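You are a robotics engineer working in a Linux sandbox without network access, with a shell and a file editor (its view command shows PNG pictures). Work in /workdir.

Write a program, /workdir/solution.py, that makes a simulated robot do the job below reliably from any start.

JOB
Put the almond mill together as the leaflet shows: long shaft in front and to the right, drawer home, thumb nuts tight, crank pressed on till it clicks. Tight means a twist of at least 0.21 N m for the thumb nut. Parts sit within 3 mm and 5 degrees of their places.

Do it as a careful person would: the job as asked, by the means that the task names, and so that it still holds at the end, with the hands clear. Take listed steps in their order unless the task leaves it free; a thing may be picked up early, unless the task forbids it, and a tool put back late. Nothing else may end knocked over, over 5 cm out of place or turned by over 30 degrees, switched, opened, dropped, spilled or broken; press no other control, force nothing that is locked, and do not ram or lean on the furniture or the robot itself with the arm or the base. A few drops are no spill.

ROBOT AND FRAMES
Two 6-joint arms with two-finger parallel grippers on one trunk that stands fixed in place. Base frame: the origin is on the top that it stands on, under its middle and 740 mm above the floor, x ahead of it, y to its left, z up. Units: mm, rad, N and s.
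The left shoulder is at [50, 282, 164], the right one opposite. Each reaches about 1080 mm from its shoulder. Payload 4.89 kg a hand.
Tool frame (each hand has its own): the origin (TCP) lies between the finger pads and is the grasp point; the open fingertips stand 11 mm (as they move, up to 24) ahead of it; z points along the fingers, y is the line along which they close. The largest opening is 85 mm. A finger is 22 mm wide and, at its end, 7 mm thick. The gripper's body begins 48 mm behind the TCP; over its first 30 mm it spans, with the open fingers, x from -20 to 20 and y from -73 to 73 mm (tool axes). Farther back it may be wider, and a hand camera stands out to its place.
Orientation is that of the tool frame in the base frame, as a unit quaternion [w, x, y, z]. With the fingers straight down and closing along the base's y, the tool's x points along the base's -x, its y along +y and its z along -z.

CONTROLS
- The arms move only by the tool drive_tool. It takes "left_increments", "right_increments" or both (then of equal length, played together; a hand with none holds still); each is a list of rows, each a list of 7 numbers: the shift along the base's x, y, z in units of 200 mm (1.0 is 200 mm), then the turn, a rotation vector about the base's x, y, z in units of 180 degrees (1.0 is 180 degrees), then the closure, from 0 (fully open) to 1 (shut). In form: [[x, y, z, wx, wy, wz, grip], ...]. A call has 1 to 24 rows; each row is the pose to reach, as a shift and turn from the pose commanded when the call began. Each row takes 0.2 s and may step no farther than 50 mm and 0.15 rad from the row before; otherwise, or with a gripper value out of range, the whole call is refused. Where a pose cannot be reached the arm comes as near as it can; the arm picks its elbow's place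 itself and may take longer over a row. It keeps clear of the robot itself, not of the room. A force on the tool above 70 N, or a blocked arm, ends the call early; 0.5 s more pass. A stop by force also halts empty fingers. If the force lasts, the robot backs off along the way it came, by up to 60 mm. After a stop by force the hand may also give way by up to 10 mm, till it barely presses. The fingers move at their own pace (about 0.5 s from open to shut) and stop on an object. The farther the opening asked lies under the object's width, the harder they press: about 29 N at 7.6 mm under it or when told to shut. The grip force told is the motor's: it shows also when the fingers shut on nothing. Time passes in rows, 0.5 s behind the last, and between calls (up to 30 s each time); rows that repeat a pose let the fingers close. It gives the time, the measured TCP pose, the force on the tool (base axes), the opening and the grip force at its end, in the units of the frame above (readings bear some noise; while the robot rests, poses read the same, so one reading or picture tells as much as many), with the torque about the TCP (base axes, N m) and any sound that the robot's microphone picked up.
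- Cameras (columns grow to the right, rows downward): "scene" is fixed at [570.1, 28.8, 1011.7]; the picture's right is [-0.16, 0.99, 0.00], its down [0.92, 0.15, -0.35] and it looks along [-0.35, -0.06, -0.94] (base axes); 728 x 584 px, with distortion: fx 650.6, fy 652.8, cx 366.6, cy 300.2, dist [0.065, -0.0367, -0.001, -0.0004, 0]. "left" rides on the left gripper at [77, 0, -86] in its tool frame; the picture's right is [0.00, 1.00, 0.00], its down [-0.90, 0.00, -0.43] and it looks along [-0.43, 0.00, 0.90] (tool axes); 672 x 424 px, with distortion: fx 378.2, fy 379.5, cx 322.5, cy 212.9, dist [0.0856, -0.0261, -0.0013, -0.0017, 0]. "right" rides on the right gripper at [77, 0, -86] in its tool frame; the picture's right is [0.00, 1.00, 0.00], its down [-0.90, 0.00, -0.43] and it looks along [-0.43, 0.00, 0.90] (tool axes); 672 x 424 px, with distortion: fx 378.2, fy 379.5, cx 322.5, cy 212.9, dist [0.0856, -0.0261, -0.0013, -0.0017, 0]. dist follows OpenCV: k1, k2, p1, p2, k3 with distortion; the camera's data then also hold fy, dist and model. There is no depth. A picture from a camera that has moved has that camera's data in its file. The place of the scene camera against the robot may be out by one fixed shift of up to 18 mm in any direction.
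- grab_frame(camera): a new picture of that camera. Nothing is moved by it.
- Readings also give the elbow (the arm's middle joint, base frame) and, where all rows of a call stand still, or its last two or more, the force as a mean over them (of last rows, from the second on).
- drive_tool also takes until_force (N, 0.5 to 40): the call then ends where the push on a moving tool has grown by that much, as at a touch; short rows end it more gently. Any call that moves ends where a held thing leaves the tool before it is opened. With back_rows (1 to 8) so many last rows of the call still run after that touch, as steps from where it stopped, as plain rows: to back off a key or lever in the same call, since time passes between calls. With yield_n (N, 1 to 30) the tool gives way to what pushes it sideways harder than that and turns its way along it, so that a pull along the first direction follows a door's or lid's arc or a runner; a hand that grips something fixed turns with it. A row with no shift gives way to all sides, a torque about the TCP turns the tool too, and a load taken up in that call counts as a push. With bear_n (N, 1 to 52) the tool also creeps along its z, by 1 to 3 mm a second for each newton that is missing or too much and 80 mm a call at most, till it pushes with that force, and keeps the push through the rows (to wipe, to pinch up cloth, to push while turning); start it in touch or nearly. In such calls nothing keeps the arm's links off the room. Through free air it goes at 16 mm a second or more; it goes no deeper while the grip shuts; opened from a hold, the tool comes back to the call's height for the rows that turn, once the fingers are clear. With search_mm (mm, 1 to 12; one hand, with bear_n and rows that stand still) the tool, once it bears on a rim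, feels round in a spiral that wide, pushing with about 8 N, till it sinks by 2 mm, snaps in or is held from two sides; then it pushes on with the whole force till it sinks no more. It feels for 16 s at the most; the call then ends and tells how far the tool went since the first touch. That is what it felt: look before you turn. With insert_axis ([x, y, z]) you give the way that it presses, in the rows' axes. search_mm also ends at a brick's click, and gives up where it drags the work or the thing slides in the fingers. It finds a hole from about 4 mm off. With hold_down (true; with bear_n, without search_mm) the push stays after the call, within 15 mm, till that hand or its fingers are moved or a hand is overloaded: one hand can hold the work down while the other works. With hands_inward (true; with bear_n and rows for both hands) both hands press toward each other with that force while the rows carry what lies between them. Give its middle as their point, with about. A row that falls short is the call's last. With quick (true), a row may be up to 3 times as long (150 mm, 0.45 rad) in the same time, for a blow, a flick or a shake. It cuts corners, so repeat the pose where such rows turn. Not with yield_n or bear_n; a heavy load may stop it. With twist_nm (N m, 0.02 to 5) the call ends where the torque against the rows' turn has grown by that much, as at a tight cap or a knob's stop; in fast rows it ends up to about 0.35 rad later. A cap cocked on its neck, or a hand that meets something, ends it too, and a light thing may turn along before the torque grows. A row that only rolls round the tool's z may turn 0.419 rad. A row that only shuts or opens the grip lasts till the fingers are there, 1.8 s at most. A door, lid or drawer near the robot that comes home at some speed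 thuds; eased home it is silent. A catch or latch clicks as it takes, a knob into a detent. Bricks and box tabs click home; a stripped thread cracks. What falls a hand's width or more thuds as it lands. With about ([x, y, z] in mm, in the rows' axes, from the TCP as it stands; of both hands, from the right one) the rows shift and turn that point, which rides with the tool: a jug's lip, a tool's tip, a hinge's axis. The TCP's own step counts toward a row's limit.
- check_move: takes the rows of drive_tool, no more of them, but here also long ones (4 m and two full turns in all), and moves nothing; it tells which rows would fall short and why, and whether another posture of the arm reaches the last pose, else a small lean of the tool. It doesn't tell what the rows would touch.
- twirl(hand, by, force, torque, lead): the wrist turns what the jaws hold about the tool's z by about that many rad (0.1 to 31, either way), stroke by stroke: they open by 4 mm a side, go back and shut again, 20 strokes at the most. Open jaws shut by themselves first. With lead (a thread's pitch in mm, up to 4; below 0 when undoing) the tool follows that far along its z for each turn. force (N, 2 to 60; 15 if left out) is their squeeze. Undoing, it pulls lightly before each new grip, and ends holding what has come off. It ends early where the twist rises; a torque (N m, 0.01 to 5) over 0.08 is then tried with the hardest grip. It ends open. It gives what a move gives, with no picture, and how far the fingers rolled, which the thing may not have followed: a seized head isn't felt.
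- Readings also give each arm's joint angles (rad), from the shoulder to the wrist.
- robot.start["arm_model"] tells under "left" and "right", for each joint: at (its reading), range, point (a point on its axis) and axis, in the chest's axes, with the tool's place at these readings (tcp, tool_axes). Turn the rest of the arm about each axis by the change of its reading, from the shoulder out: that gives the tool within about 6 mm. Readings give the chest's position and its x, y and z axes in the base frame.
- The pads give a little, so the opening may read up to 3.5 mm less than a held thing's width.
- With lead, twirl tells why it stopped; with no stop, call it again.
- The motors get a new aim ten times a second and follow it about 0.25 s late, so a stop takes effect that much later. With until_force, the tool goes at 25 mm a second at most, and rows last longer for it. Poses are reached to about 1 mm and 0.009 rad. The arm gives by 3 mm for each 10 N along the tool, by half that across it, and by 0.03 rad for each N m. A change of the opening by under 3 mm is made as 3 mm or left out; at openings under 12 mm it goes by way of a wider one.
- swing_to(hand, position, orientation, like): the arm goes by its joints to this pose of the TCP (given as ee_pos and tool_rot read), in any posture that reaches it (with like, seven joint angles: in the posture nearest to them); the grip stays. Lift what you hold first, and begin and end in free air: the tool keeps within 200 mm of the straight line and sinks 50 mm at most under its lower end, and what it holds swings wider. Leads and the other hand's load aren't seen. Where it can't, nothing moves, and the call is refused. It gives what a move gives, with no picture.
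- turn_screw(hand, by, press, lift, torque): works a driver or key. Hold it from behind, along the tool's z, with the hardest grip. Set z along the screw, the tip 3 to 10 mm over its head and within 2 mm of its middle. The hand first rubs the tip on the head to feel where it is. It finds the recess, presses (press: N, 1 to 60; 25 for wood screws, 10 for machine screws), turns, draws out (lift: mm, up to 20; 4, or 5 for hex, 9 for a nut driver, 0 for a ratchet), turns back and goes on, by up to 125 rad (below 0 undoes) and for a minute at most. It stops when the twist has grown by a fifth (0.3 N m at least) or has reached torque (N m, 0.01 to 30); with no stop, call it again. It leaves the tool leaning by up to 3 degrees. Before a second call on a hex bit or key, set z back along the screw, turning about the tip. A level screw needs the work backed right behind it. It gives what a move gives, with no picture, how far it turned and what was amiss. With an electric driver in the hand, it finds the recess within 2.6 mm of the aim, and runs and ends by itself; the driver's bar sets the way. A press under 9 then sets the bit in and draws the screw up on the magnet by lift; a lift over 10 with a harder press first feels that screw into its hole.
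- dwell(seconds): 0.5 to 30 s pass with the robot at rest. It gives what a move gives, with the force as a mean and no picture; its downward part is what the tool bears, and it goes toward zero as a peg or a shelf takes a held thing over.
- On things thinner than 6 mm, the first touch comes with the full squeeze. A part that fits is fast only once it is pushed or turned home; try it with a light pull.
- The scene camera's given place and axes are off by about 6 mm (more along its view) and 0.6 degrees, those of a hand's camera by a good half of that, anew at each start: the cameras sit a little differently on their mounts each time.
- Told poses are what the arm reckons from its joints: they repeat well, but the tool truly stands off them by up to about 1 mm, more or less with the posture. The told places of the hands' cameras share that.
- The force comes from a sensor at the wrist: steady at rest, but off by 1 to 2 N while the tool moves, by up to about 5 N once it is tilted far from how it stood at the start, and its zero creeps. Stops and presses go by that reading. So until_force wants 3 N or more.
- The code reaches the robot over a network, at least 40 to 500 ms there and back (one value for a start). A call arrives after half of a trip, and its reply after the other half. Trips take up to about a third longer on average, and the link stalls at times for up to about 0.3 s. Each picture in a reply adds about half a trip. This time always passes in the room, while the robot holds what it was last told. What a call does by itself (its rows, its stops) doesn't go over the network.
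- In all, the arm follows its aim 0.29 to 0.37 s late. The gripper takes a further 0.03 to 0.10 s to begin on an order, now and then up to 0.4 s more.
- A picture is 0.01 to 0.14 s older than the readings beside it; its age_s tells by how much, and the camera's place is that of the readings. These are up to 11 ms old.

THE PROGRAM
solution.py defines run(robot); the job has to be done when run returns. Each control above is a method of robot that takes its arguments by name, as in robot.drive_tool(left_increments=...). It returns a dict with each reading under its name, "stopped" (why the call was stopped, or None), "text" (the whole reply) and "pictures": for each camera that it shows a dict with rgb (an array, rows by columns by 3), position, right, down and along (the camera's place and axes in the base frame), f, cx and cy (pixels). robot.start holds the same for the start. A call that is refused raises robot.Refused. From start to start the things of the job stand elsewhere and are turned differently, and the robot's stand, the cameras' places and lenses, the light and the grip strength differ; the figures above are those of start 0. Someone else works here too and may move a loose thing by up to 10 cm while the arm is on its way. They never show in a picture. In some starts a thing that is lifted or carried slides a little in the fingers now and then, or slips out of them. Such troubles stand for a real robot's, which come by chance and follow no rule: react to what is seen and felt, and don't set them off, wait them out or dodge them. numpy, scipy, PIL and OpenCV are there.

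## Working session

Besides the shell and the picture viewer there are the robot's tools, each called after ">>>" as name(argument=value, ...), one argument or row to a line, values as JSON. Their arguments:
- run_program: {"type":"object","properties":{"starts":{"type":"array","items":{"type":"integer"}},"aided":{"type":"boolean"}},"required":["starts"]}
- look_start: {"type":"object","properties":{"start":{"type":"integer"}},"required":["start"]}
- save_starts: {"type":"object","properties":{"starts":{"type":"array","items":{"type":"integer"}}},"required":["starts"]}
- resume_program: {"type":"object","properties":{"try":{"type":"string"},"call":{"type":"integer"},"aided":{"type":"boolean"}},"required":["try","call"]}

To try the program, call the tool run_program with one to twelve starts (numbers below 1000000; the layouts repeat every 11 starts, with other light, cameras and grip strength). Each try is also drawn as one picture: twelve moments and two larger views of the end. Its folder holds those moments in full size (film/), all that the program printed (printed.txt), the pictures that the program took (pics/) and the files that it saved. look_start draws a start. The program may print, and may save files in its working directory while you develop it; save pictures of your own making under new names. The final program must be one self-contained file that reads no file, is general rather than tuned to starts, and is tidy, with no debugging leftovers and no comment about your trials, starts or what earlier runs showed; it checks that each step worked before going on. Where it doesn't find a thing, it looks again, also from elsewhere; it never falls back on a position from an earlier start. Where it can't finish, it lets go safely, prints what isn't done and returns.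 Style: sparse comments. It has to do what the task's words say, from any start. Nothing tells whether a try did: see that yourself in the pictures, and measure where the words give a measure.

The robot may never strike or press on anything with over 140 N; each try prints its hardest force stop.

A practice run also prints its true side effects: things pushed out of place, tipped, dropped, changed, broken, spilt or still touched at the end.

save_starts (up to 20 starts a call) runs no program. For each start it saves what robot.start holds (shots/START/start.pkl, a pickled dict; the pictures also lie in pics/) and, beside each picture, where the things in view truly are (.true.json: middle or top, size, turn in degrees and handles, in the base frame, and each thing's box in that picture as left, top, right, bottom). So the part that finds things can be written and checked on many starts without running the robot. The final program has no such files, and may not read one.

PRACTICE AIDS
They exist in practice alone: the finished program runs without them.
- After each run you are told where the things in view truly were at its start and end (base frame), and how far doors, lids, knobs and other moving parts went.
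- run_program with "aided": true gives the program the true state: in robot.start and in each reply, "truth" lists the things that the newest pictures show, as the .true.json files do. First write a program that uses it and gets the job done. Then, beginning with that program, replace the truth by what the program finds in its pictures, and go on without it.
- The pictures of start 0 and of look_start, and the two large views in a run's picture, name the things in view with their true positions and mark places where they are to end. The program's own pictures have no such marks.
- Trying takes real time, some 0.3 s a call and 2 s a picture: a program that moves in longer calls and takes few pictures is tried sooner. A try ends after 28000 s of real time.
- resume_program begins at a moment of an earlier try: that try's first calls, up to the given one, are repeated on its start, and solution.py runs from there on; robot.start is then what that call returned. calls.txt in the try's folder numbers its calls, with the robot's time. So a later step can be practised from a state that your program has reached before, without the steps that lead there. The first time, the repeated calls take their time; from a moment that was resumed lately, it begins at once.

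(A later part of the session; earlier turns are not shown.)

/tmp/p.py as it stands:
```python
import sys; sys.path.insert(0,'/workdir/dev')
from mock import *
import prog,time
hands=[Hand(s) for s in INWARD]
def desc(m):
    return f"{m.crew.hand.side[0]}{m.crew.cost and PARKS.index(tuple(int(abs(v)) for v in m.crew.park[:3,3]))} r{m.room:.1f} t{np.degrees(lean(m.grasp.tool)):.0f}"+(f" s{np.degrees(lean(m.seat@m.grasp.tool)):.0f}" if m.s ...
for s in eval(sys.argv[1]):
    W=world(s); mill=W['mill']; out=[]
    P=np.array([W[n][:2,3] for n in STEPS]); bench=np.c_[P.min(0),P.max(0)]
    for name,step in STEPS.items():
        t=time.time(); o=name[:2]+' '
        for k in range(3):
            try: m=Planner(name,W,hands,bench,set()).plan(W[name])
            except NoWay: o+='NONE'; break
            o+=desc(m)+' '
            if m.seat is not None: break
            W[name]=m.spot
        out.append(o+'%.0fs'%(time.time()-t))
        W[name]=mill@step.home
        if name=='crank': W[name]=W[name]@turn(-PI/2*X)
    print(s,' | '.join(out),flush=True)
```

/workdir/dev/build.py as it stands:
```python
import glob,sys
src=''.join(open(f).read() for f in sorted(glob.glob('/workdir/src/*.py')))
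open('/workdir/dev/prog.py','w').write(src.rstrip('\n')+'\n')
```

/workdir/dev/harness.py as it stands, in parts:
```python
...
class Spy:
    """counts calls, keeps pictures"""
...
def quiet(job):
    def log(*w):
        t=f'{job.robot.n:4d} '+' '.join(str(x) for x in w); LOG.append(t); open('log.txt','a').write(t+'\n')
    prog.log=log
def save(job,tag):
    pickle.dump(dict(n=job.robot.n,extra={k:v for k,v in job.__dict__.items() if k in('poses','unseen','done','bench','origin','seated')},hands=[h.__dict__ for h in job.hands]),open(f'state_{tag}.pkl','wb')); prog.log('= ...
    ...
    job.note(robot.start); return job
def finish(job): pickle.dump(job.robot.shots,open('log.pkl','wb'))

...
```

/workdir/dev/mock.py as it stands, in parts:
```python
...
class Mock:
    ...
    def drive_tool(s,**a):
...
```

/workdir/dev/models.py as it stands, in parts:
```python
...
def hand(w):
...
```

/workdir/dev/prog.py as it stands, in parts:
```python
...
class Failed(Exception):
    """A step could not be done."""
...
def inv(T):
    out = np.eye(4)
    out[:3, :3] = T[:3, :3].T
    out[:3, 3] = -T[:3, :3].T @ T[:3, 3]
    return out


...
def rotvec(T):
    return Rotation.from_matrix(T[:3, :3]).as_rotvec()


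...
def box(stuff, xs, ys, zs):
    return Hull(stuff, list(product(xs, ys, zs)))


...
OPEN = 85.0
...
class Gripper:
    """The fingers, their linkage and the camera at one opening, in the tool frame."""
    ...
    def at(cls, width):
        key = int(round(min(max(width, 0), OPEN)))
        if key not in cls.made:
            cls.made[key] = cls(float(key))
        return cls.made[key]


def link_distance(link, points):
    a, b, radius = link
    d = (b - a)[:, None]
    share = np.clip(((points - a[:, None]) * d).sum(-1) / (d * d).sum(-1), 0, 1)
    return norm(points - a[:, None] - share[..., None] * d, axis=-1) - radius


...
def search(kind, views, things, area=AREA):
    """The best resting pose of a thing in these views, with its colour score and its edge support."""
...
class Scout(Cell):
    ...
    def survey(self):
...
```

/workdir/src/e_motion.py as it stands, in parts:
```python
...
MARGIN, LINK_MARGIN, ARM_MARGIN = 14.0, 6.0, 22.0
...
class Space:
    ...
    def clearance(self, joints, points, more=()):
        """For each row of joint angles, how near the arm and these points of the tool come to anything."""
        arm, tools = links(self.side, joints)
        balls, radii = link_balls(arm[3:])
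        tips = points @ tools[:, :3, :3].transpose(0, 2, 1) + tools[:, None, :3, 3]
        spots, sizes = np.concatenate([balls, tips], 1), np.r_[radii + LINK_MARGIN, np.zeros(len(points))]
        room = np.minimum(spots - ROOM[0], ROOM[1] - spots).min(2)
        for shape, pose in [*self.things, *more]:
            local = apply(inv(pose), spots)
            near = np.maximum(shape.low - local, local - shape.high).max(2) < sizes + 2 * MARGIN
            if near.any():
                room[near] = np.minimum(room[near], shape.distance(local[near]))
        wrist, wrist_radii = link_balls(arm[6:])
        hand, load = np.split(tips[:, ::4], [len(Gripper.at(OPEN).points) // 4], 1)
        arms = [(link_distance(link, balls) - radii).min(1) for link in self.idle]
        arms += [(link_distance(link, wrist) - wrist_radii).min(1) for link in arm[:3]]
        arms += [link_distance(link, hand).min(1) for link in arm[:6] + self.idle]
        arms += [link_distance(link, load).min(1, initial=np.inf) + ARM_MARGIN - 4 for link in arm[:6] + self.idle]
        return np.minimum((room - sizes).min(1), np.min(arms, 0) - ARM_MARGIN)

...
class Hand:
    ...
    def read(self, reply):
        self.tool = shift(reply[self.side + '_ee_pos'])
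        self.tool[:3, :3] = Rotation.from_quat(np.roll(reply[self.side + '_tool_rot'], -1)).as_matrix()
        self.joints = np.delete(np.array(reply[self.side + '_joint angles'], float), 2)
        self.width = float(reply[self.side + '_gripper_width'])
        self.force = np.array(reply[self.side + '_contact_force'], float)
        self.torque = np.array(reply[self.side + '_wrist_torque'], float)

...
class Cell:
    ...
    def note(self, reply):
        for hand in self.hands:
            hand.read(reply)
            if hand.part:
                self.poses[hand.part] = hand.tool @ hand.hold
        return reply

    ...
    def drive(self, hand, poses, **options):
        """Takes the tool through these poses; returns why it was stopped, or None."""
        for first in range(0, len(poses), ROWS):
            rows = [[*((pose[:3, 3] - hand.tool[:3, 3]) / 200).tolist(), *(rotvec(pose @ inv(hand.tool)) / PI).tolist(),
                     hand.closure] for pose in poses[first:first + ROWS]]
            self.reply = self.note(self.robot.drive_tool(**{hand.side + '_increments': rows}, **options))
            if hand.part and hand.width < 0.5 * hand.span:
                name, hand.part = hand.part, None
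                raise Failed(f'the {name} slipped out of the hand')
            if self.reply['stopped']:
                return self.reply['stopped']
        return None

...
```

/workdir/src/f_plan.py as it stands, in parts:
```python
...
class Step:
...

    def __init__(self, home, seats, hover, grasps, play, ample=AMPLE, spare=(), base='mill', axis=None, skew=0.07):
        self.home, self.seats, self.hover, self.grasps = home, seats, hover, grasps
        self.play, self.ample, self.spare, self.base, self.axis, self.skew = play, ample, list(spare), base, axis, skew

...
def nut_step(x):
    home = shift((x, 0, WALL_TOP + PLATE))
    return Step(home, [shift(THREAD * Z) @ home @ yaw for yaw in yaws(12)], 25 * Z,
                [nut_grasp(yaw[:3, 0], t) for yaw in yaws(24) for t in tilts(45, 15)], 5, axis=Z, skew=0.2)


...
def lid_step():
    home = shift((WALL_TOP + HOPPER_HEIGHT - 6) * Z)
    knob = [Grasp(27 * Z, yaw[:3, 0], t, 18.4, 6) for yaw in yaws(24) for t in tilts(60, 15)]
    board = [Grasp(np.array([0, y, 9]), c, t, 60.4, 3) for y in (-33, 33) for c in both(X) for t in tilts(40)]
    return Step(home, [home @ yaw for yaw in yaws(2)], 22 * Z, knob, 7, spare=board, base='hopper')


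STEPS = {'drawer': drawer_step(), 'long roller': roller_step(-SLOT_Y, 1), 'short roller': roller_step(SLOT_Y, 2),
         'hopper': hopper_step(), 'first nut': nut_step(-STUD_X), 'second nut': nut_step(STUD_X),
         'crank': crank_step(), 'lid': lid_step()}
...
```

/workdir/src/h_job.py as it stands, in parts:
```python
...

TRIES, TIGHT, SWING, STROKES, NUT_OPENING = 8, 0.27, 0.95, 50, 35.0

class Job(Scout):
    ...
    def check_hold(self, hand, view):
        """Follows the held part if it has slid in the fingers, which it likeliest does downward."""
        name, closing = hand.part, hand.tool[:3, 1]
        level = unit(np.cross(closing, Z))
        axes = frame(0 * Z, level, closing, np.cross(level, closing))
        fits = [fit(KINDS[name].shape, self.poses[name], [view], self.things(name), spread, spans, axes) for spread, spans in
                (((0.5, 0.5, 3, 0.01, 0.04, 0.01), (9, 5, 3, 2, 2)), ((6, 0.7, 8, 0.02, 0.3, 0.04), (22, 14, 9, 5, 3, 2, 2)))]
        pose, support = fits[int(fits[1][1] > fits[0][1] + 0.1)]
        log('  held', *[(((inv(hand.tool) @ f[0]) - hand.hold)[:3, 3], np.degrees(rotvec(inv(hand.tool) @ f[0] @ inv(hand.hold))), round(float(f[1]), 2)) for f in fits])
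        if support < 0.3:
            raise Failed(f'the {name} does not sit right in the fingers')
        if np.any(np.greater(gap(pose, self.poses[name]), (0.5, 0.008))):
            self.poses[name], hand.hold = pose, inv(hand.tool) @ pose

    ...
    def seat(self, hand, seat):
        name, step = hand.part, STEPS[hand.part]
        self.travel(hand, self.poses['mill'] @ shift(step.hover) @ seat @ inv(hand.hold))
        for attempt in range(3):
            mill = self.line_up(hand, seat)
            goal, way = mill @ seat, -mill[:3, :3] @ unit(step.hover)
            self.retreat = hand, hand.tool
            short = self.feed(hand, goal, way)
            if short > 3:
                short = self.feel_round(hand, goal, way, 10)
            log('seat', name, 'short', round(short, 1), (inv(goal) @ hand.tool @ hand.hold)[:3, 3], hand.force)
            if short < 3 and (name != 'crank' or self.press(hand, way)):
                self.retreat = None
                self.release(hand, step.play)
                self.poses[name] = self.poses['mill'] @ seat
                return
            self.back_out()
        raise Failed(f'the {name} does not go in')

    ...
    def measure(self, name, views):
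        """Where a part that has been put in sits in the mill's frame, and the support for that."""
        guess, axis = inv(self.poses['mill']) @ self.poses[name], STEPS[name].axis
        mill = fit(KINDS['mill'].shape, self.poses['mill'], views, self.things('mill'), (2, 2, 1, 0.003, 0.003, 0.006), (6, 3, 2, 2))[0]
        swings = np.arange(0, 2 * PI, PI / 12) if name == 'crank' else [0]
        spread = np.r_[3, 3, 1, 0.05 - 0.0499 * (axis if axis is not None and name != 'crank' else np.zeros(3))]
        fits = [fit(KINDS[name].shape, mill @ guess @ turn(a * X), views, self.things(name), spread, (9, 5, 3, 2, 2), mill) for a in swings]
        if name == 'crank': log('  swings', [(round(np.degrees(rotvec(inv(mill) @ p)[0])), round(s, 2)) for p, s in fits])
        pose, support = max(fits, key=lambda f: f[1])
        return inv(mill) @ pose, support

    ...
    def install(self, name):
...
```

View /tmp/a.png

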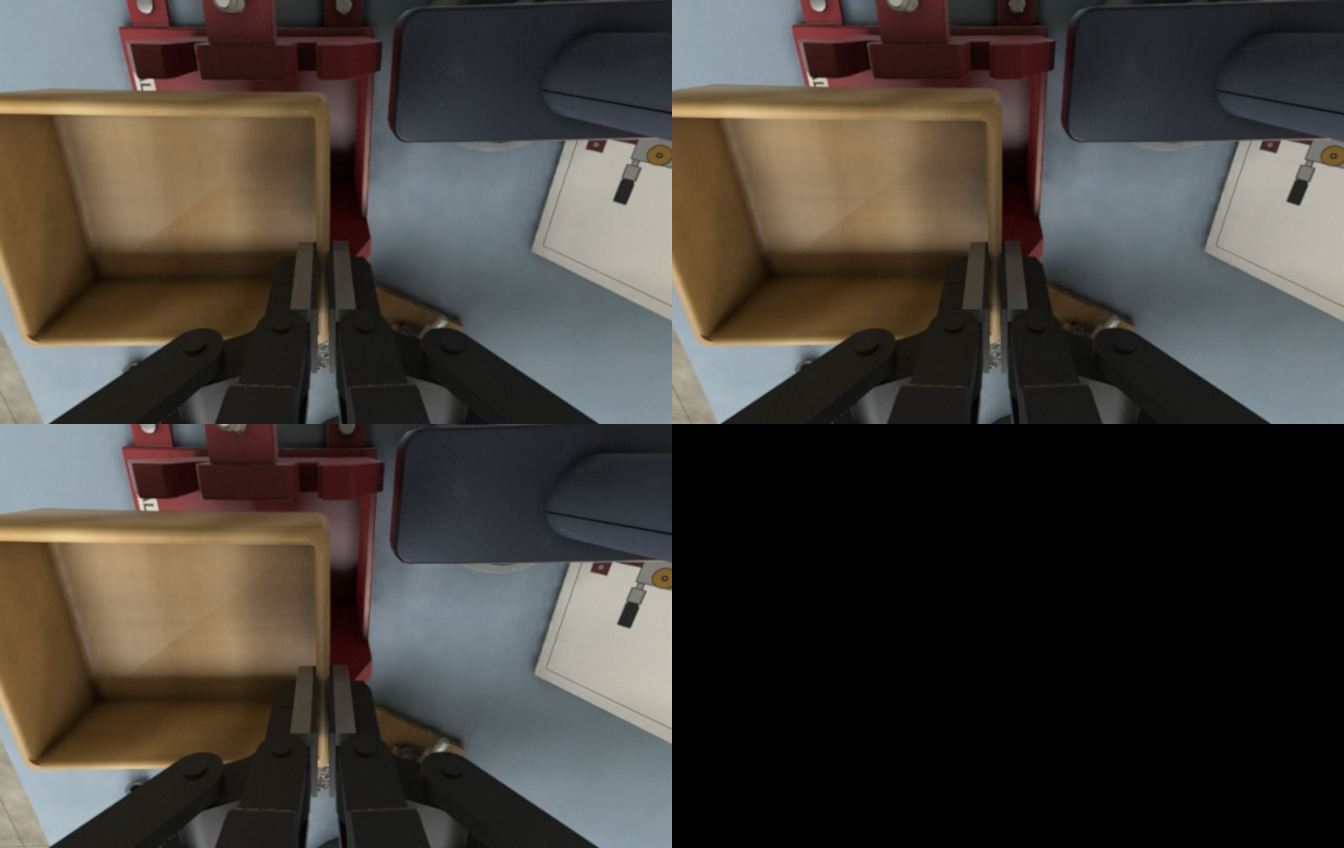

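```bash
cd /workdir && python3 - <<'E'
s=open('src/e_motion.py').read()
s=s.replace("""        arms += [(link_distance(link, wrist) - wrist_radii).min(1) for link in arm[:3]]""","""        arms += [(link_distance(link, wrist) - wrist_radii).min(1) - 11 for link in arm[:3]]""")
s=s.replace("""link_distance(link, load).min(1, initial=np.inf) + ARM_MARGIN - 4 for""","""link_distance(link, load).min(1, initial=np.inf) for""")
s=s.replace("""        hand, load = np.split(tips[:, ::4], [len(Gripper.at(OPEN).points) // 4], 1)
""","")
s=s.replace("""        arms += [link_distance(link, hand).min(1) for link in arm[:6] + self.idle]
        arms += [link_distance(link, load).min(1, initial=np.inf) for link in arm[:6] + self.idle]
""","""        arms += [link_distance(link, tips[:, ::4]).min(1) for link in arm[:6] + self.idle]
""")
s=s.replace("""            self.reply = self.note(self.robot.drive_tool(**{hand.side + '_increments': rows}, **options))
""","""            try:
                self.reply = self.note(self.robot.drive_tool(**{hand.side + '_increments': rows}, **options))
            except self.robot.Refused as refusal:
                raise Failed(f'a move was refused: {refusal}') from refusal
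""")
open('src/e_motion.py','w').write(s)
s=open('src/h_job.py').read()
s=s.replace("8, 0.27, 0.95","8, 0.25, 0.95")
s=s.replace("((0.5, 0.5, 3, 0.01, 0.04, 0.01)","((0.5, 0.5, 3, 0.02, 0.04, 0.01)")
s=s.replace("""            if short < 3 and (name""","""            if short < step.near and (name""")
s=s.replace("        if name == 'crank': log('  swings', [(round(np.degrees(rotvec(inv(mill) @ p)[0])), round(s, 2)) for p, s in fits])\n","")
s+='''
    def leave(self):
        """Lets go of whatever is held and takes both hands clear."""
        for act, *details in [(self.let_go,)] + [(self.park, hand) for hand in self.hands]:
            try:
                act(*details)
            except Failed as trouble:
                print(f'While leaving: {trouble}.')


def run(robot):
    job = Job(robot)
    try:
        job.survey()
        for name in STEPS:
            job.install(name)
    except Failed as trouble:
        print(f'Stopped: {trouble}.')
    job.leave()
    missing = [name for name in STEPS if name not in job.done]
    print(f'Not done: {", ".join(missing)}.' if missing else 'The almond mill is together.')
'''
open('src/h_job.py','w').write(s)
s=open('src/f_plan.py').read()
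s=s.replace("base='mill', axis=None, skew=0.07):","base='mill', axis=None, skew=0.07, near=6.0):")
s=s.replace("""        self.home, self.seats, self.hover, self.grasps = home, seats, hover, grasps
""","""        self.home, self.seats, self.hover, self.grasps, self.near = home, seats, hover, grasps, near
""")
s=s.replace("5, axis=Z, skew=0.2)","5, axis=Z, skew=0.2, near=3)").replace("spare=board, base='hopper')","spare=board, base='hopper', near=3)")
open('src/f_plan.py','w').write(s)
s=open('dev/harness.py').read()
s+='''
def full(robot):
    import traceback
    spy=Spy(robot); box=[]
    init=Job.__init__; inst=Job.install; surv=Job.survey
    def i(self,r): init(self,r); box.append(self); quiet(self)
    def ins(self,name): inst(self,name); save(self,name.replace(' ','_'))
    def sv(self): surv(self); save(self,'survey')
    Job.__init__,Job.install,Job.survey=i,ins,sv
    def pr(*a): print(*a); prog.log('PRINT',*a)
    prog.print=pr
    try: prog.run(spy)
    finally: finish(box[0])
'''
s=s.replace("def finish(job): pickle.dump(job.robot.shots,open('log.pkl','wb'))","def finish(job): pickle.dump(job.robot.shots,open('log.pkl','wb'))")
open('dev/harness.py','w').write(s)
E
python3 dev/build.py; df -h /workdir | tail -1; du -sh runs
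cat > solution.py <<'E'
import sys; sys.path.insert(0,'/workdir/dev')
from harness import full
def run(robot):
    full(robot)
E
export OMP_NUM_THREADS=1; sed -i 's/bench=np.c_\[P.min(0),P.max(0)\]/bench=np.c_[P.min(0)+35,P.max(0)-25]/' /tmp/p.py; cp /tmp/p.py dev/plan_all.py; (python3 /tmp/p.py "[0,1,2,3,4]" > /tmp/o1 &  python3 /tmp/p.py "[5,6,7,8,9,10]" > /tmp/o2; wait); cat /tmp/o1 /tmp/o2
```

```text
/dev/vda        252G  2.3G   79G   3% /
836M	runs
0 dr r0.0 r5.0 t0 s0 1s | lo l0.0 r5.0 t20 s0 0s | sh l0.0 r4.1 t50 s10 0s | ho r0.0 r5.0 t0 s0 0s | fi l0.0 r5.0 t0 s0 0s | se l0.0 r5.0 t0 s0 0s | cr l0.0 r5.0 t10 s40 1s | li r0.0 r5.0 t0 s0 0s
1 dr l0.0 r5.0 t0 s0 1s | lo r0.0 r5.0 t30 s10 0s | sh r0.0 r5.0 t0 s0 0s | ho l0.0 r5.0 t0 s0 0s | fi r0.0 r5.0 t15 s15 1s | se r0.0 r5.0 t0 s0 0s | cr r0.0 r3.1 t40 s70 4s | li l0.0 r5.0 t15 s15 0s
2 dr l0.0 r5.0 t0 s0 0s | lo r0.0 r5.0 t10 s10 0s | sh r0.0 r5.0 t0 s0 0s | ho l0.0 r5.0 t0 s0 0s | fi r0.0 r5.0 t15 s15 1s | se r0.0 r5.0 t0 s0 0s | cr r0.0 r3.1 t40 s70 4s | li l0.0 r5.0 t30 s30 1s
3 dr r0.0 r5.0 t0 s0 1s | lo l0.0 r5.0 t20 s0 0s | sh l0.0 r5.0 t30 s10 0s | ho r0.0 r5.0 t0 s0 0s | fi r0.0 r5.0 t15 s15 0s | se l0.0 r5.0 t0 s0 0s | cr l0.0 r5.0 t0 s30 0s | li r0.0 r5.0 t0 s0 0s
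4 dr l0.0 r5.0 t0 s0 0s | lo r0.0 r5.0 t10 s10 0s | sh r0.0 r5.0 t0 s0 0s | ho l0.0 r5.0 t10 s10 0s | fi r0.0 r5.0 t0 s0 0s | se r0.0 r5.0 t0 s0 0s | cr r0.0 r4.6 t30 s60 3s | li l0.0 r5.0 t30 s30 0s
5 dr l0.0 r5.0 t0 s0 0s | lo r0.0 r5.0 t10 s10 0s | sh r0.0 r5.0 t0 s0 0s | ho l0.0 r5.0 t10 s10 0s | fi r0.0 r5.0 t0 s0 0s | se r0.0 r5.0 t15 s15 1s | cr l3 r4.0 t40 s5 3s | li l0.0 r5.0 t15 s15 0s
6 dr l0.0 r5.0 t0 s0 0s | lo r0.0 r5.0 t10 s10 0s | sh r0.0 r5.0 t0 s0 0s | ho l0.0 r5.0 t0 s0 0s | fi r0.0 r5.0 t15 s15 1s | se r0.0 r5.0 t0 s0 0s | cr r0.0 r3.8 t40 s5 3s | li l0.0 r5.0 t30 s30 1s
7 dr l0.0 r5.0 t0 s0 0s | lo r0.0 r5.0 t10 s10 0s | sh r0.0 r5.0 t0 s0 0s | ho l0.0 r5.0 t0 s0 0s | fi r0.0 r5.0 t15 s15 0s | se r0.0 r5.0 t0 s0 0s | cr r0.0 r3.3 t50 s5 1s | li l0.0 r4.9 t15 s15 0s
8 dr l0.0 r5.0 t0 s0 0s | lo r0.0 r5.0 t0 s0 0s | sh r0.0 r5.0 t0 s0 0s | ho l0.0 r5.0 t0 s0 0s | fi r0.0 r5.0 t15 s15 0s | se r0.0 r5.0 t0 s0 0s | cr l3 r4.6 t30 s0 1s | li l0.0 r5.0 t30 s30 0s
9 dr l0.0 r5.0 t0 s0 0s | lo r0.0 r5.0 t10 s10 0s | sh r0.0 r5.0 t0 s0 0s | ho l0.0 r5.0 t0 s0 0s | fi r0.0 r5.0 t0 s0 0s | se r0.0 r5.0 t15 s15 1s | cr l3 r4.3 t40 s5 2s | li l0.0 r5.0 t30 s30 0s
10 dr l0.0 r5.0 t0 s0 0s | lo r0.0 r5.0 t10 s10 0s | sh r0.0 r5.0 t0 s0 0s | ho l0.0 r5.0 t0 s0 0s | fi r0.0 r5.0 t15 s15 0s | se r0.0 r5.0 t0 s0 0s | cr r0.0 r3.1 t40 s70 3s | li l0.0 r5.0 t30 s30 0s
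```

>>> run_program(
  starts=[22,23,24,25,26,27,28,29,30,31,32],
)

```text
start 22: the program ran to its end; ended at 786 s after 414 calls; force stops 0; side effects: none; picture: runs/026_start22/film.png
truly, at the start (base frame, mm): flour drawer middle [267.0, -94.0, 21.0], turned 100.0 degrees; short shaft roller middle [34.0, 247.0, 30.0], turned 153.0 degrees; long shaft roller middle [119.0, 228.0, 30.0], turned 167.0 degrees; mill hopper middle [61.0, -168.0, 28.0], turned 105.0 degrees; hopper lid middle [314.0, -273.0, 17.0], turned 142.0 degrees; thumb nut middle [320.0, 62.0, 9.0], turned 126.0 degrees; thumb nut middle [285.0, 195.0, 9.0], turned 103.0 degrees; mill crank middle [259.0, 302.0, 9.0], turned -179.0 degrees
truly, at the end (base frame, mm): flour drawer middle [145.0, 39.0, 29.0], turned 90.0 degrees; short shaft roller middle [113.0, 40.0, 98.0], turned 0.0 degrees; long shaft roller middle [158.0, 62.0, 98.0], turned 0.0 degrees; mill hopper middle [135.0, 40.0, 153.0], turned 90.0 degrees; hopper lid middle [135.0, 40.0, 191.0], turned 90.0 degrees; thumb nut middle [135.0, 108.0, 137.0], turned -168.0 degrees; thumb nut middle [135.0, -28.0, 137.0], turned 162.0 degrees; mill crank middle [157.0, 159.0, 68.0], turned -179.0 degrees; roller rest middle [71.0, 227.0, 7.0], turned 62.0 degrees
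Trying again: the hopper slipped out of the hand.
The almond mill is together.

start 23: the program ran to its end; ended at 864 s after 408 calls; force stops 0; side effects: none; picture: runs/026_start23/film.png
truly, at the start (base frame, mm): flour drawer middle [88.0, 171.0, 21.0], turned -90.0 degrees; short shaft roller middle [278.0, -147.0, 30.0], turned -10.0 degrees; long shaft roller middle [191.0, -152.0, 30.0], turned 4.0 degrees; mill hopper middle [290.0, 158.0, 28.0], turned -155.0 degrees; hopper lid middle [216.0, 338.0, 17.0], turned -122.0 degrees; thumb nut middle [-2.0, -77.0, 9.0], turned -88.0 degrees; thumb nut middle [47.0, -84.0, 9.0], turned -101.0 degrees; mill crank middle [62.0, -278.0, 9.0], turned -21.0 degrees; leaflet middle [499.0, 94.0, 133.0], turned -91.0 degrees; roller rest middle [237.0, -138.0, 7.0], turned -102.0 degrees
truly, at the end (base frame, mm): flour drawer middle [205.0, 11.0, 29.0], turned -90.0 degrees; long shaft roller middle [192.0, -12.0, 98.0], turned -180.0 degrees; mill hopper middle [216.0, 9.0, 153.0], turned 90.0 degrees; hopper lid middle [215.0, 9.0, 191.0], turned 90.0 degrees; thumb nut middle [215.0, -58.0, 137.0], turned -146.0 degrees; thumb nut middle [215.0, 78.0, 137.0], turned 138.0 degrees; mill crank middle [194.0, -109.0, 68.0], turned 1.0 degrees; leaflet middle [499.0, 94.0, 133.0], turned -91.0 degrees; roller rest middle [237.0, -138.0, 7.0], turned -102.0 degrees; gun barrel middle [280.0, -580.0, 45.0], turned -90.0 degrees; round nozzle middle [175.0, -524.0, 22.0], turned -90.0 degrees; nozzle block middle [175.0, -560.0, 11.0], turned -90.0 degrees
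Trying again: the fingers missed the first nut.
The almond mill is together.

start 24: the program ran to its end; ended at 946 s after 459 calls; force stops 0; side effects: none; picture: runs/026_start24/film.png
truly, at the start (base frame, mm): flour drawer middle [34.0, 133.0, 21.0], turned -97.0 degrees; short shaft roller middle [322.0, -226.0, 30.0], turned 6.0 degrees; long shaft roller middle [241.0, -257.0, 30.0], turned 21.0 degrees; mill hopper middle [288.0, 217.0, 28.0], turned -125.0 degrees; hopper lid middle [128.0, 292.0, 17.0], turned 161.0 degrees; thumb nut middle [173.0, -90.0, 9.0], turned -73.0 degrees; thumb nut middle [3.0, -131.0, 9.0], turned -32.0 degrees; mill crank middle [60.0, -288.0, 9.0], turned -28.0 degrees; leaflet middle [502.0, 28.0, 133.0], turned -85.0 degrees; roller rest middle [281.0, -230.0, 7.0], turned -85.0 degrees
truly, at the end (base frame, mm): flour drawer middle [205.0, 10.0, 29.0], turned -90.0 degrees; short shaft roller middle [237.0, 11.0, 98.0], turned -1.0 degrees; long shaft roller middle [192.0, -12.0, 98.0], turned 180.0 degrees; mill hopper middle [216.0, 10.0, 153.0], turned -91.0 degrees; hopper lid middle [216.0, 10.0, 191.0], turned -91.0 degrees; thumb nut middle [215.0, 78.0, 137.0], turned 173.0 degrees; thumb nut middle [215.0, -58.0, 137.0], turned -151.0 degrees; mill crank middle [191.0, -109.0, 68.0], turned 180.0 degrees; roller rest middle [281.0, -230.0, 7.0], turned -85.0 degrees; gun barrel middle [280.0, -580.0, 45.0], turned -90.0 degrees; round nozzle middle [175.0, -524.0, 22.0], turned -90.0 degrees; leaflet middle [502.0, 28.0, 133.0], turned -85.0 degrees; nozzle block middle [175.0, -560.0, 11.0], turned -90.0 degrees; star nozzle middle [175.0, -596.0, 22.0], turned -90.0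 degrees
Trying again: the hopper slipped out of the hand.
Trying again: the hand did not get round the first nut.
Trying again: the hand did not get round the first nut.
Trying again: the crank slipped out of the hand.
The almond mill is together.

start 25: the program ran to its end; ended at 450 s after 204 calls; force stops 0; side effects: none; picture: runs/026_start25/film.png
truly, at the start (base frame, mm): flour drawer middle [316.0, -81.0, 21.0], turned 80.0 degrees; short shaft roller middle [61.0, 232.0, 30.0], turned 172.0 degrees; long shaft roller middle [148.0, 241.0, 30.0], turned -174.0 degrees; mill hopper middle [41.0, -168.0, 28.0], turned 104.0 degrees; hopper lid middle [243.0, -233.0, 17.0], turned -13.0 degrees; thumb nut middle [187.0, -78.0, 9.0], turned 29.0 degrees; thumb nut middle [300.0, 84.0, 9.0], turned -28.0 degrees; mill crank middle [316.0, 263.0, 9.0], turned 167.0 degrees
truly, at the end (base frame, mm): flour drawer middle [146.0, 39.0, 29.0], turned 91.0 degrees; short shaft roller middle [113.0, 40.0, 98.0], turned 0.0 degrees; long shaft roller middle [158.0, 63.0, 98.0], turned 0.0 degrees; mill hopper middle [135.0, 41.0, 153.0], turned 90.0 degrees; hopper lid middle [243.0, -233.0, 17.0], turned -13.0 degrees; thumb nut middle [170.0, -55.0, 14.0], turned 136.0 degrees; thumb nut middle [300.0, 84.0, 9.0], turned -28.0 degrees; roller rest middle [103.0, 225.0, 7.0], turned 80.0 degrees
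Trying again: the first nut slipped out of the hand.
Trying again: the first nut slipped out of the hand.
Trying again: the first nut is not where it was.
Trying again: the fingers missed the first nut.
Trying again: the fingers missed the first nut.
Trying again: the fingers missed the first nut.
Trying again: the first nut is not where it was.
Trying again: the fingers missed the first nut.
Stopped: the first nut could not be put in.
Not done: first nut, second nut, crank, lid.

start 26: the program ran to its end; ended at 275 s after 66 calls; force stops 0; side effects: none; picture: runs/026_start26/film.png
truly, at the start (base frame, mm): flour drawer middle [45.0, 130.0, 21.0], turned -60.0 degrees; short shaft roller middle [250.0, -199.0, 30.0], turned 2.0 degrees; long shaft roller middle [166.0, -224.0, 30.0], turned 17.0 degrees; mill hopper middle [226.0, 232.0, 28.0], turned -116.0 degrees; hopper lid middle [23.0, 293.0, 17.0], turned -127.0 degrees; thumb nut middle [91.0, -115.0, 9.0], turned -64.0 degrees; thumb nut middle [37.0, -125.0, 9.0], turned -57.0 degrees; mill crank middle [19.0, -271.0, 9.0], turned -30.0 degrees; leaflet middle [440.0, 22.0, 133.0], turned -96.0 degrees; roller rest middle [208.0, -200.0, 7.0], turned -89.0 degrees
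truly, at the end (base frame, mm): flour drawer middle [76.0, 196.0, 21.0], turned -61.0 degrees; short shaft roller middle [250.0, -199.0, 30.0], turned 2.0 degrees; long shaft roller middle [166.0, -224.0, 30.0], turned 17.0 degrees; mill hopper middle [226.0, 232.0, 28.0], turned -116.0 degrees; hopper lid middle [23.0, 293.0, 17.0], turned -127.0 degrees; thumb nut middle [91.0, -115.0, 9.0], turned -64.0 degrees; thumb nut middle [37.0, -125.0, 9.0], turned -57.0 degrees; mill crank middle [19.0, -271.0, 9.0], turned -30.0 degrees; roller rest middle [208.0, -200.0, 7.0], turned -89.0 degrees; leaflet middle [440.0, 22.0, 133.0], turned -96.0 degrees; gun barrel middle [230.0, -580.0, 45.0], turned -90.0 degrees
Trying again: the drawer is not where it was.
Trying again: no hand has room to take the drawer.
Trying again: no hand has room to take the drawer.
Trying again: no hand has room to take the drawer.
Trying again: no hand has room to take the drawer.
Trying again: no hand has room to take the drawer.
Trying again: no hand has room to take the drawer.
Trying again: no hand has room to take the drawer.
Stopped: the drawer could not be put in.
Not done: drawer, long roller, short roller, hopper, first nut, second nut, crank, lid.

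start 27: the program ran to its end; ended at 1164 s after 665 calls; force stops 0; side effects: none; picture: runs/026_start27/film.png
truly, at the start (base frame, mm): flour drawer middle [239.0, 114.0, 21.0], turned -14.0 degrees; short shaft roller middle [309.0, -210.0, 30.0], turned 5.0 degrees; long shaft roller middle [226.0, -238.0, 30.0], turned 19.0 degrees; mill hopper middle [261.0, 325.0, 28.0], turned 65.0 degrees; hopper lid middle [17.0, 255.0, 17.0], turned -5.0 degrees; thumb nut middle [128.0, -162.0, 9.0], turned -61.0 degrees; thumb nut middle [14.0, -177.0, 9.0], turned -88.0 degrees; leaflet middle [507.0, -31.0, 133.0], turned -88.0 degrees
truly, at the end (base frame, mm): flour drawer middle [205.0, -39.0, 29.0], turned -90.0 degrees; short shaft roller middle [237.0, -40.0, 98.0], turned -1.0 degrees; long shaft roller middle [192.0, -63.0, 98.0], turned -180.0 degrees; mill hopper middle [214.0, -41.0, 153.0], turned -91.0 degrees; hopper lid middle [214.0, -41.0, 191.0], turned 89.0 degrees; thumb nut middle [215.0, -108.0, 137.0], turned 176.0 degrees; thumb nut middle [215.0, 28.0, 137.0], turned -174.0 degrees; mill crank middle [192.0, -160.0, 68.0], turned 173.0 degrees; roller rest middle [267.0, -213.0, 7.0], turned -87.0 degrees; leaflet middle [507.0, -31.0, 133.0], turned -88.0 degrees; round nozzle middle [175.0, -574.0, 22.0], turned -90.0 degrees; gun barrel middle [280.0, -630.0, 45.0], turned -90.0 degrees
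Trying again: the second nut slipped out of the hand.
Trying again: the hand did not get round the crank.
Trying again: the lid slipped out of the hand.
The almond mill is together.

start 28: the program ran to its end; ended at 874 s after 451 calls; force stops 0; side effects: none; picture: runs/026_start28/film.png
truly, at the start (base frame, mm): flour drawer middle [34.0, 127.0, 21.0], turned -92.0 degrees; short shaft roller middle [271.0, -194.0, 30.0], turned -3.0 degrees; long shaft roller middle [185.0, -211.0, 30.0], turned 12.0 degrees; mill hopper middle [341.0, 305.0, 28.0], turned 138.0 degrees; hopper lid middle [84.0, 261.0, 17.0], turned 86.0 degrees; thumb nut middle [164.0, -49.0, 9.0], turned -115.0 degrees; thumb nut middle [80.0, -150.0, 9.0], turned -122.0 degrees; mill crank middle [66.0, -246.0, 9.0], turned 1.0 degrees; leaflet middle [449.0, -38.0, 133.0], turned -92.0 degrees
truly, at the end (base frame, mm): flour drawer middle [205.0, 61.0, 29.0], turned -90.0 degrees; long shaft roller middle [192.0, 37.0, 98.0], turned 180.0 degrees; mill hopper middle [216.0, 59.0, 153.0], turned -90.0 degrees; hopper lid middle [217.0, 59.0, 191.0], turned 90.0 degrees; thumb nut middle [215.0, 128.0, 137.0], turned 123.0 degrees; thumb nut middle [215.0, -8.0, 137.0], turned 169.0 degrees; mill crank middle [193.0, -60.0, 68.0], turned 0.0 degrees; roller rest middle [229.0, -191.0, 7.0], turned -94.0 degrees; gun barrel middle [280.0, -530.0, 45.0], turned -90.0 degrees; round nozzle middle [175.0, -474.0, 22.0], turned -90.0 degrees; leaflet middle [449.0, -38.0, 133.0], turned -92.0 degrees; nozzle block middle [175.0, -510.0, 11.0], turned -90.0 degrees
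Trying again: the second nut slipped out of the hand.
Trying again: the hand did not get round the crank.
The almond mill is together.

start 29: the program ran to its end; ended at 877 s after 508 calls; force stops 0; side effects: none; picture: runs/026_start29/film.png
truly, at the start (base frame, mm): flour drawer middle [61.0, 141.0, 21.0], turned -58.0 degrees; short shaft roller middle [311.0, -146.0, 30.0], turned -10.0 degrees; long shaft roller middle [224.0, -153.0, 30.0], turned 5.0 degrees; mill hopper middle [281.0, 166.0, 28.0], turned -63.0 degrees; hopper lid middle [44.0, 260.0, 17.0], turned 97.0 degrees; thumb nut middle [52.0, -66.0, 9.0], turned 72.0 degrees; thumb nut middle [116.0, -118.0, 9.0], turned 142.0 degrees; mill crank middle [125.0, -297.0, 9.0], turned 13.0 degrees; leaflet middle [498.0, -49.0, 133.0], turned -85.0 degrees
truly, at the end (base frame, mm): flour drawer middle [205.0, 10.0, 29.0], turned -90.0 degrees; short shaft roller middle [237.0, 10.0, 98.0], turned -1.0 degrees; long shaft roller middle [192.0, -12.0, 98.0], turned -180.0 degrees; mill hopper middle [216.0, 9.0, 153.0], turned 90.0 degrees; hopper lid middle [217.0, 8.0, 191.0], turned -90.0 degrees; thumb nut middle [215.0, 78.0, 137.0], turned 43.0 degrees; thumb nut middle [215.0, -58.0, 137.0], turned 22.0 degrees; mill crank middle [193.0, -109.0, 68.0], turned 1.0 degrees; roller rest middle [270.0, -138.0, 7.0], turned -101.0 degrees; leaflet middle [498.0, -49.0, 133.0], turned -85.0 degrees; gun barrel middle [280.0, -580.0, 45.0], turned -90.0 degrees; round nozzle middle [175.0, -524.0, 22.0], turned -90.0 degrees; nozzle block middle [175.0, -560.0, 11.0], turned -90.0 degrees; star nozzle middle [175.0, -596.0, 22.0], turned -90.0 degrees
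The almond mill is together.

start 30: the program ran to its end; ended at 939 s after 502 calls; force stops 0; side effects: none; picture: runs/026_start30/film.png
truly, at the start (base frame, mm): flour drawer middle [110.0, 135.0, 21.0], turned -79.0 degrees; short shaft roller middle [332.0, -192.0, 30.0], turned -2.0 degrees; long shaft roller middle [247.0, -210.0, 30.0], turned 13.0 degrees; mill hopper middle [274.0, 242.0, 28.0], turned 84.0 degrees; thumb nut middle [147.0, -224.0, 9.0], turned -22.0 degrees; thumb nut middle [103.0, -103.0, 9.0], turned 102.0 degrees; mill crank middle [140.0, -305.0, 9.0], turned -26.0 degrees; leaflet middle [515.0, 70.0, 133.0], turned -91.0 degrees; roller rest middle [290.0, -189.0, 7.0], turned -93.0 degrees
truly, at the end (base frame, mm): flour drawer middle [205.0, 11.0, 29.0], turned -90.0 degrees; short shaft roller middle [237.0, 10.0, 98.0], turned 0.0 degrees; long shaft roller middle [192.0, -13.0, 98.0], turned -180.0 degrees; mill hopper middle [214.0, 9.0, 153.0], turned -91.0 degrees; hopper lid middle [262.0, 21.0, 188.0], turned 164.0 degrees; thumb nut middle [215.0, -58.0, 137.0], turned -134.0 degrees; thumb nut middle [215.0, 78.0, 137.0], turned -15.0 degrees; mill crank middle [192.0, -110.0, 68.0], turned 178.0 degrees; roller rest middle [290.0, -189.0, 7.0], turned -93.0 degrees; leaflet middle [515.0, 70.0, 133.0], turned -91.0 degrees; gun barrel middle [280.0, -580.0, 45.0], turned -90.0 degrees; round nozzle middle [175.0, -524.0, 22.0], turned -90.0 degrees; nozzle block middle [175.0, -560.0, 11.0], turned -90.0 degrees
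Trying again: the second nut is not where it was.
Trying again: the lid slipped out of the hand.
Stopped: the lid was not found.
Not done: lid.

start 31: the program ran to its end; ended at 763 s after 396 calls; force stops 0; side effects: none; picture: runs/026_start31/film.png
truly, at the start (base frame, mm): flour drawer middle [48.0, 173.0, 21.0], turned -93.0 degrees; short shaft roller middle [310.0, -240.0, 30.0], turned -7.0 degrees; long shaft roller middle [224.0, -251.0, 30.0], turned 8.0 degrees; mill hopper middle [297.0, 191.0, 28.0], turned 61.0 degrees; hopper lid middle [124.0, 294.0, 17.0], turned 168.0 degrees; thumb nut middle [130.0, -172.0, 9.0], turned 19.0 degrees; thumb nut middle [186.0, -133.0, 9.0], turned -78.0 degrees; mill crank middle [84.0, -274.0, 9.0], turned -4.0 degrees; leaflet middle [499.0, 14.0, 133.0], turned -87.0 degrees; roller rest middle [269.0, -234.0, 7.0], turned -98.0 degrees
truly, at the end (base frame, mm): flour drawer middle [205.0, 10.0, 29.0], turned -90.0 degrees; short shaft roller middle [237.0, 10.0, 98.0], turned 0.0 degrees; long shaft roller middle [192.0, -13.0, 98.0], turned -180.0 degrees; mill hopper middle [215.0, 10.0, 153.0], turned -90.0 degrees; hopper lid middle [214.0, 9.0, 191.0], turned -90.0 degrees; thumb nut middle [215.0, -58.0, 137.0], turned -97.0 degrees; thumb nut middle [215.0, 78.0, 137.0], turned -135.0 degrees; mill crank middle [193.0, -110.0, 68.0], turned 1.0 degrees; roller rest middle [269.0, -234.0, 7.0], turned -98.0 degrees; gun barrel middle [280.0, -580.0, 45.0], turned -90.0 degrees; round nozzle middle [175.0, -524.0, 22.0], turned -90.0 degrees; leaflet middle [499.0, 14.0, 133.0], turned -87.0 degrees; nozzle block middle [175.0, -560.0, 11.0], turned -90.0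 degrees; star nozzle middle [175.0, -596.0, 22.0], turned -90.0 degrees
The almond mill is together.

start 32: the program ran to its end; ended at 902 s after 461 calls; force stops 0; side effects: none; picture: runs/026_start32/film.png
truly, at the start (base frame, mm): flour drawer middle [63.0, 124.0, 21.0], turned -67.0 degrees; short shaft roller middle [309.0, -141.0, 30.0], turned -5.0 degrees; long shaft roller middle [223.0, -154.0, 30.0], turned 9.0 degrees; mill hopper middle [300.0, 169.0, 28.0], turned 141.0 degrees; hopper lid middle [114.0, 271.0, 17.0], turned -148.0 degrees; thumb nut middle [52.0, -61.0, 9.0], turned -99.0 degrees; thumb nut middle [118.0, -121.0, 9.0], turned -77.0 degrees; mill crank middle [74.0, -263.0, 9.0], turned -29.0 degrees; leaflet middle [527.0, 53.0, 133.0], turned -89.0 degrees; roller rest middle [267.0, -136.0, 7.0], turned -96.0 degrees
truly, at the end (base frame, mm): flour drawer middle [205.0, 11.0, 29.0], turned -90.0 degrees; long shaft roller middle [192.0, -12.0, 98.0], turned 180.0 degrees; mill hopper middle [215.0, 10.0, 153.0], turned -90.0 degrees; hopper lid middle [214.0, 10.0, 191.0], turned 90.0 degrees; thumb nut middle [215.0, -58.0, 137.0], turned 144.0 degrees; thumb nut middle [215.0, 78.0, 137.0], turned 165.0 degrees; mill crank middle [191.0, -109.0, 68.0], turned 180.0 degrees; roller rest middle [267.0, -136.0, 7.0], turned -96.0 degrees; gun barrel middle [280.0, -580.0, 45.0], turned -90.0 degrees; round nozzle middle [175.0, -524.0, 22.0], turned -90.0 degrees; leaflet middle [527.0, 53.0, 133.0], turned -89.0 degrees; nozzle block middle [175.0, -560.0, 11.0], turned -90.0 degrees; star nozzle middle [175.0, -596.0, 22.0], turned -90.0 degrees
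Trying again: the fingers missed the second nut.
Trying again: the fingers missed the second nut.
Trying again: the lid slipped out of the hand.
The almond mill is together.
```

```bash
cd /workdir; cat > dev/trouble.py <<'E'
import sys,glob,re
run=sys.argv[1]; pat=sys.argv[2] if len(sys.argv)>2 else 'PRINT Try'; B=int(sys.argv[3]) if len(sys.argv)>3 else 3; A=int(sys.argv[4]) if len(sys.argv)>4 else 1
for f in sorted(glob.glob(f'/workdir/runs/{run}*/log.txt')):
    L=[l.rstrip() for l in open(f) if not re.search(r'  mill|  base|stroke|pull|first touch|torque grew',l)]
    L=[re.sub(r'array|np.float\d+','',re.sub(r' +',' ',l)).replace('the commanded pose is now the measured one','')[:170] for l in L]
    last=-1
    for i,l in enumerate(L):
        if re.search(pat,l):
            if last<0: print('##',f.split('/')[-2])
            if i-B>last+1 and last>=0: print('  ..')
            for j in range(max(i-B,last+1),min(i+A+1,len(L))): print(L[j]); last=j
E
python3 dev/trouble.py 026 'slipped' 4 2
```

```text
## 026_start22
 96 plan hopper right [330. 310. 330.] room 5.0 tilt 0 0
 100 close look hopper [0.26 0.43 0.83] 0.0 0.8
 104 grip 55.9 [-1. -0.3 5.5] [-0.35 -0.58 0.36] 0.1 0.78
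 106 [106] drive_tool stopped: stopped in row 4 (right hand): the held thing left the tool; 
 106 PRINT Trying again: the hopper slipped out of the hand.
 110 search hopper (([ 62.12, -165.08, 0. ]), 105) 0.67 0.84
 110 plan hopper right [330. 310. 330.] room 5.0 tilt 0 0
## 026_start24
 101 close look hopper [ 0.94 -0.19 0.18] 0.0 0.81
 105 grip 55.9 [ 0.7 0.4 -0.1] [-0.66 2.38 -0.09] 0.0 0.77
 107 [107] drive_tool stopped: stopped in row 18 (left hand): the held thing left the tool; 
 107 [107] extra {'heard': 'thud'}
 107 PRINT Trying again: the hopper slipped out of the hand.
 111 search hopper (([277.93, 132.3 , 0. ]), 171) 0.63 0.5
 111 plan hopper left [ 330. -310. 330.] room 5.0 tilt 0 0
  ..
 400 plan crank right [330. 310. 330.] room 3.1 tilt 40 70
 403 close look crank [-0.17 1.14 -0.18] 0.3 0.85
 407 grip 5.7 [1. 0. 1.7] [-0.49 -0.33 -0.01] 0.2 0.74
 409 [409] drive_tool stopped: stopped in row 6 (right hand): the held thing left the tool; 
 409 PRINT Trying again: the crank slipped out of the hand.
 413 search crank (([ 70.71, -203.03, 9. ]), -128) 0.6 0.63
 413 plan crank right [330. 310. 330.] room 4.6 tilt 30 60
## 026_start25
 115 plan first nut right [330. 310. 330.] room 5.0 tilt 15 15
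 118 close look first nut [-0.06 -0.42 -1.21] 0.0 0.72
 122 grip 28.0 [ 0. -0.6 1.7] [-0.37 -0.21 -0.35] 0.0 0.59
 124 [124] drive_tool stopped: stopped in row 4 (right hand): the held thing left the tool; 
 124 PRINT Trying again: the first nut slipped out of the hand.
 128 search first nut (([189.64, -75.97, -0. ]), 0) 0.83 0.73
 128 plan first nut right [330. 310. 330.] room 5.0 tilt 15 15
 131 close look first nut [ 0.33 0.23 -0.97] 0.0 0.67
 135 grip 27.3 [-0.4 0.1 1.2] [-0.75 -0.02 0.79] 0.0 0.62
 137 [137] drive_tool stopped: stopped in row 4 (right hand): the held thing left the tool; 
 137 PRINT Trying again: the first nut slipped out of the hand.
 142 search first nut (([163.15, -52.28, 0. ]), 0) 0.56 0.35
 142 plan first nut right [330. 310. 330.] room 5.0 tilt 30 30
## 026_start27
 232 plan second nut right [330. 310. 330.] room 5.0 tilt 0 0
 236 close look second nut [0.26 0.79 0.93] 0.0 0.81
 240 grip 28.0 [-0.3 0.2 1.1] [-0.66 0.26 0.3 ] 0.0 0.79
 242 [242] drive_tool stopped: stopped in row 1 (right hand): the held thing left the tool; 
 242 PRINT Trying again: the second nut slipped out of the hand.
 246 search second nut (([ 127.47, -162.14, 0. ]), 0) 0.61 0.63
 246 plan second nut right [330. 310. 330.] room 5.0 tilt 0 0
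  ..
 629 plan lid left [ 330. -310. 330.] room 5.0 tilt 15 15
 633 close look lid [ 2.93 1.12 -1.25] 0.4 0.68
 637 grip 19.5 [-0.8 -0.5 0.1] [-0.23 -0.15 0.55] 0.0 0.59
 639 [639] drive_tool stopped: stopped in row 5 (left hand): the held thing left the tool; 
 639 PRINT Trying again: the lid slipped out of the hand.
 644 search lid (([ 26.29, 219.96, -0. ]), 167) 0.64 0.81
 644 plan lid left [ 330. -310. 330.] room 5.0 tilt 15 15
## 026_start28
 257 close look second nut [-0.64 3.28 0.17] 0.0 0.77
 261 grip 28.1 [-0.1 0.3 0.2] [ 0.32 -0.31 -0.29] 0.0 0.75
 263 [263] drive_tool stopped: stopped in row 17 (right hand): the held thing left the tool; 
 263 [263] extra {'heard': 'thud'}
 263 PRINT Trying again: the second nut slipped out of the hand.
 267 search second nut (([ 108.32, -115.03, -0. ]), 0) 0.5 0.57
 267 plan second nut right [330. 310. 330.] room 5.0 tilt 0 0
## 026_start30
 445 held (([-0.55, 1.15, 0.66]), ([-0.83, -2.16, 0.83]), 0.37) (([-2.55, 0.64, 2.4 ]), ([-0.03, -9.5 , 0.26]), 0.38)
 447 held (([-0.48, 1.96, 1.2 ]), ([-0.38, -1.33, 0.54]), 0.46) (([-8.78, 2.28, 11.6 ]), ([ 0.59, -14.8 , 0.18]), 0.36)
 449 held (([-0.02, 0.09, 0.12]), ([-0. , 0.63, 0.37]), 0.43) (([1.89, 3.67, 3.85]), ([-1.26, -1.56, 1.21]), 0.46)
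 451 [451] drive_tool stopped: stopped in row 10 (left hand): the held thing left the tool; 
 451 PRINT Trying again: the lid slipped out of the hand.
 456 search lid None 0 0
 460 search lid None 0 0
## 026_start32
 431 grip 19.6 [ 1. -0.9 0.2] [ 0.05 -0.93 0.45] 0.0 0.73
 432 [432] extra {'hardest press of base, trunk or arm so far': '68 N'}
 433 [433] drive_tool stopped: stopped in row 5 (left hand): the held thing left the tool; 
 433 [433] extra {'hardest press of base, trunk or arm so far': '68 N'}
 433 PRINT Trying again: the lid slipped out of the hand.
 434 [434] extra {'hardest press of base, trunk or arm so far': '68 N'}
 436 [436] extra {'hardest press of base, trunk or arm so far': '68 N'}
```

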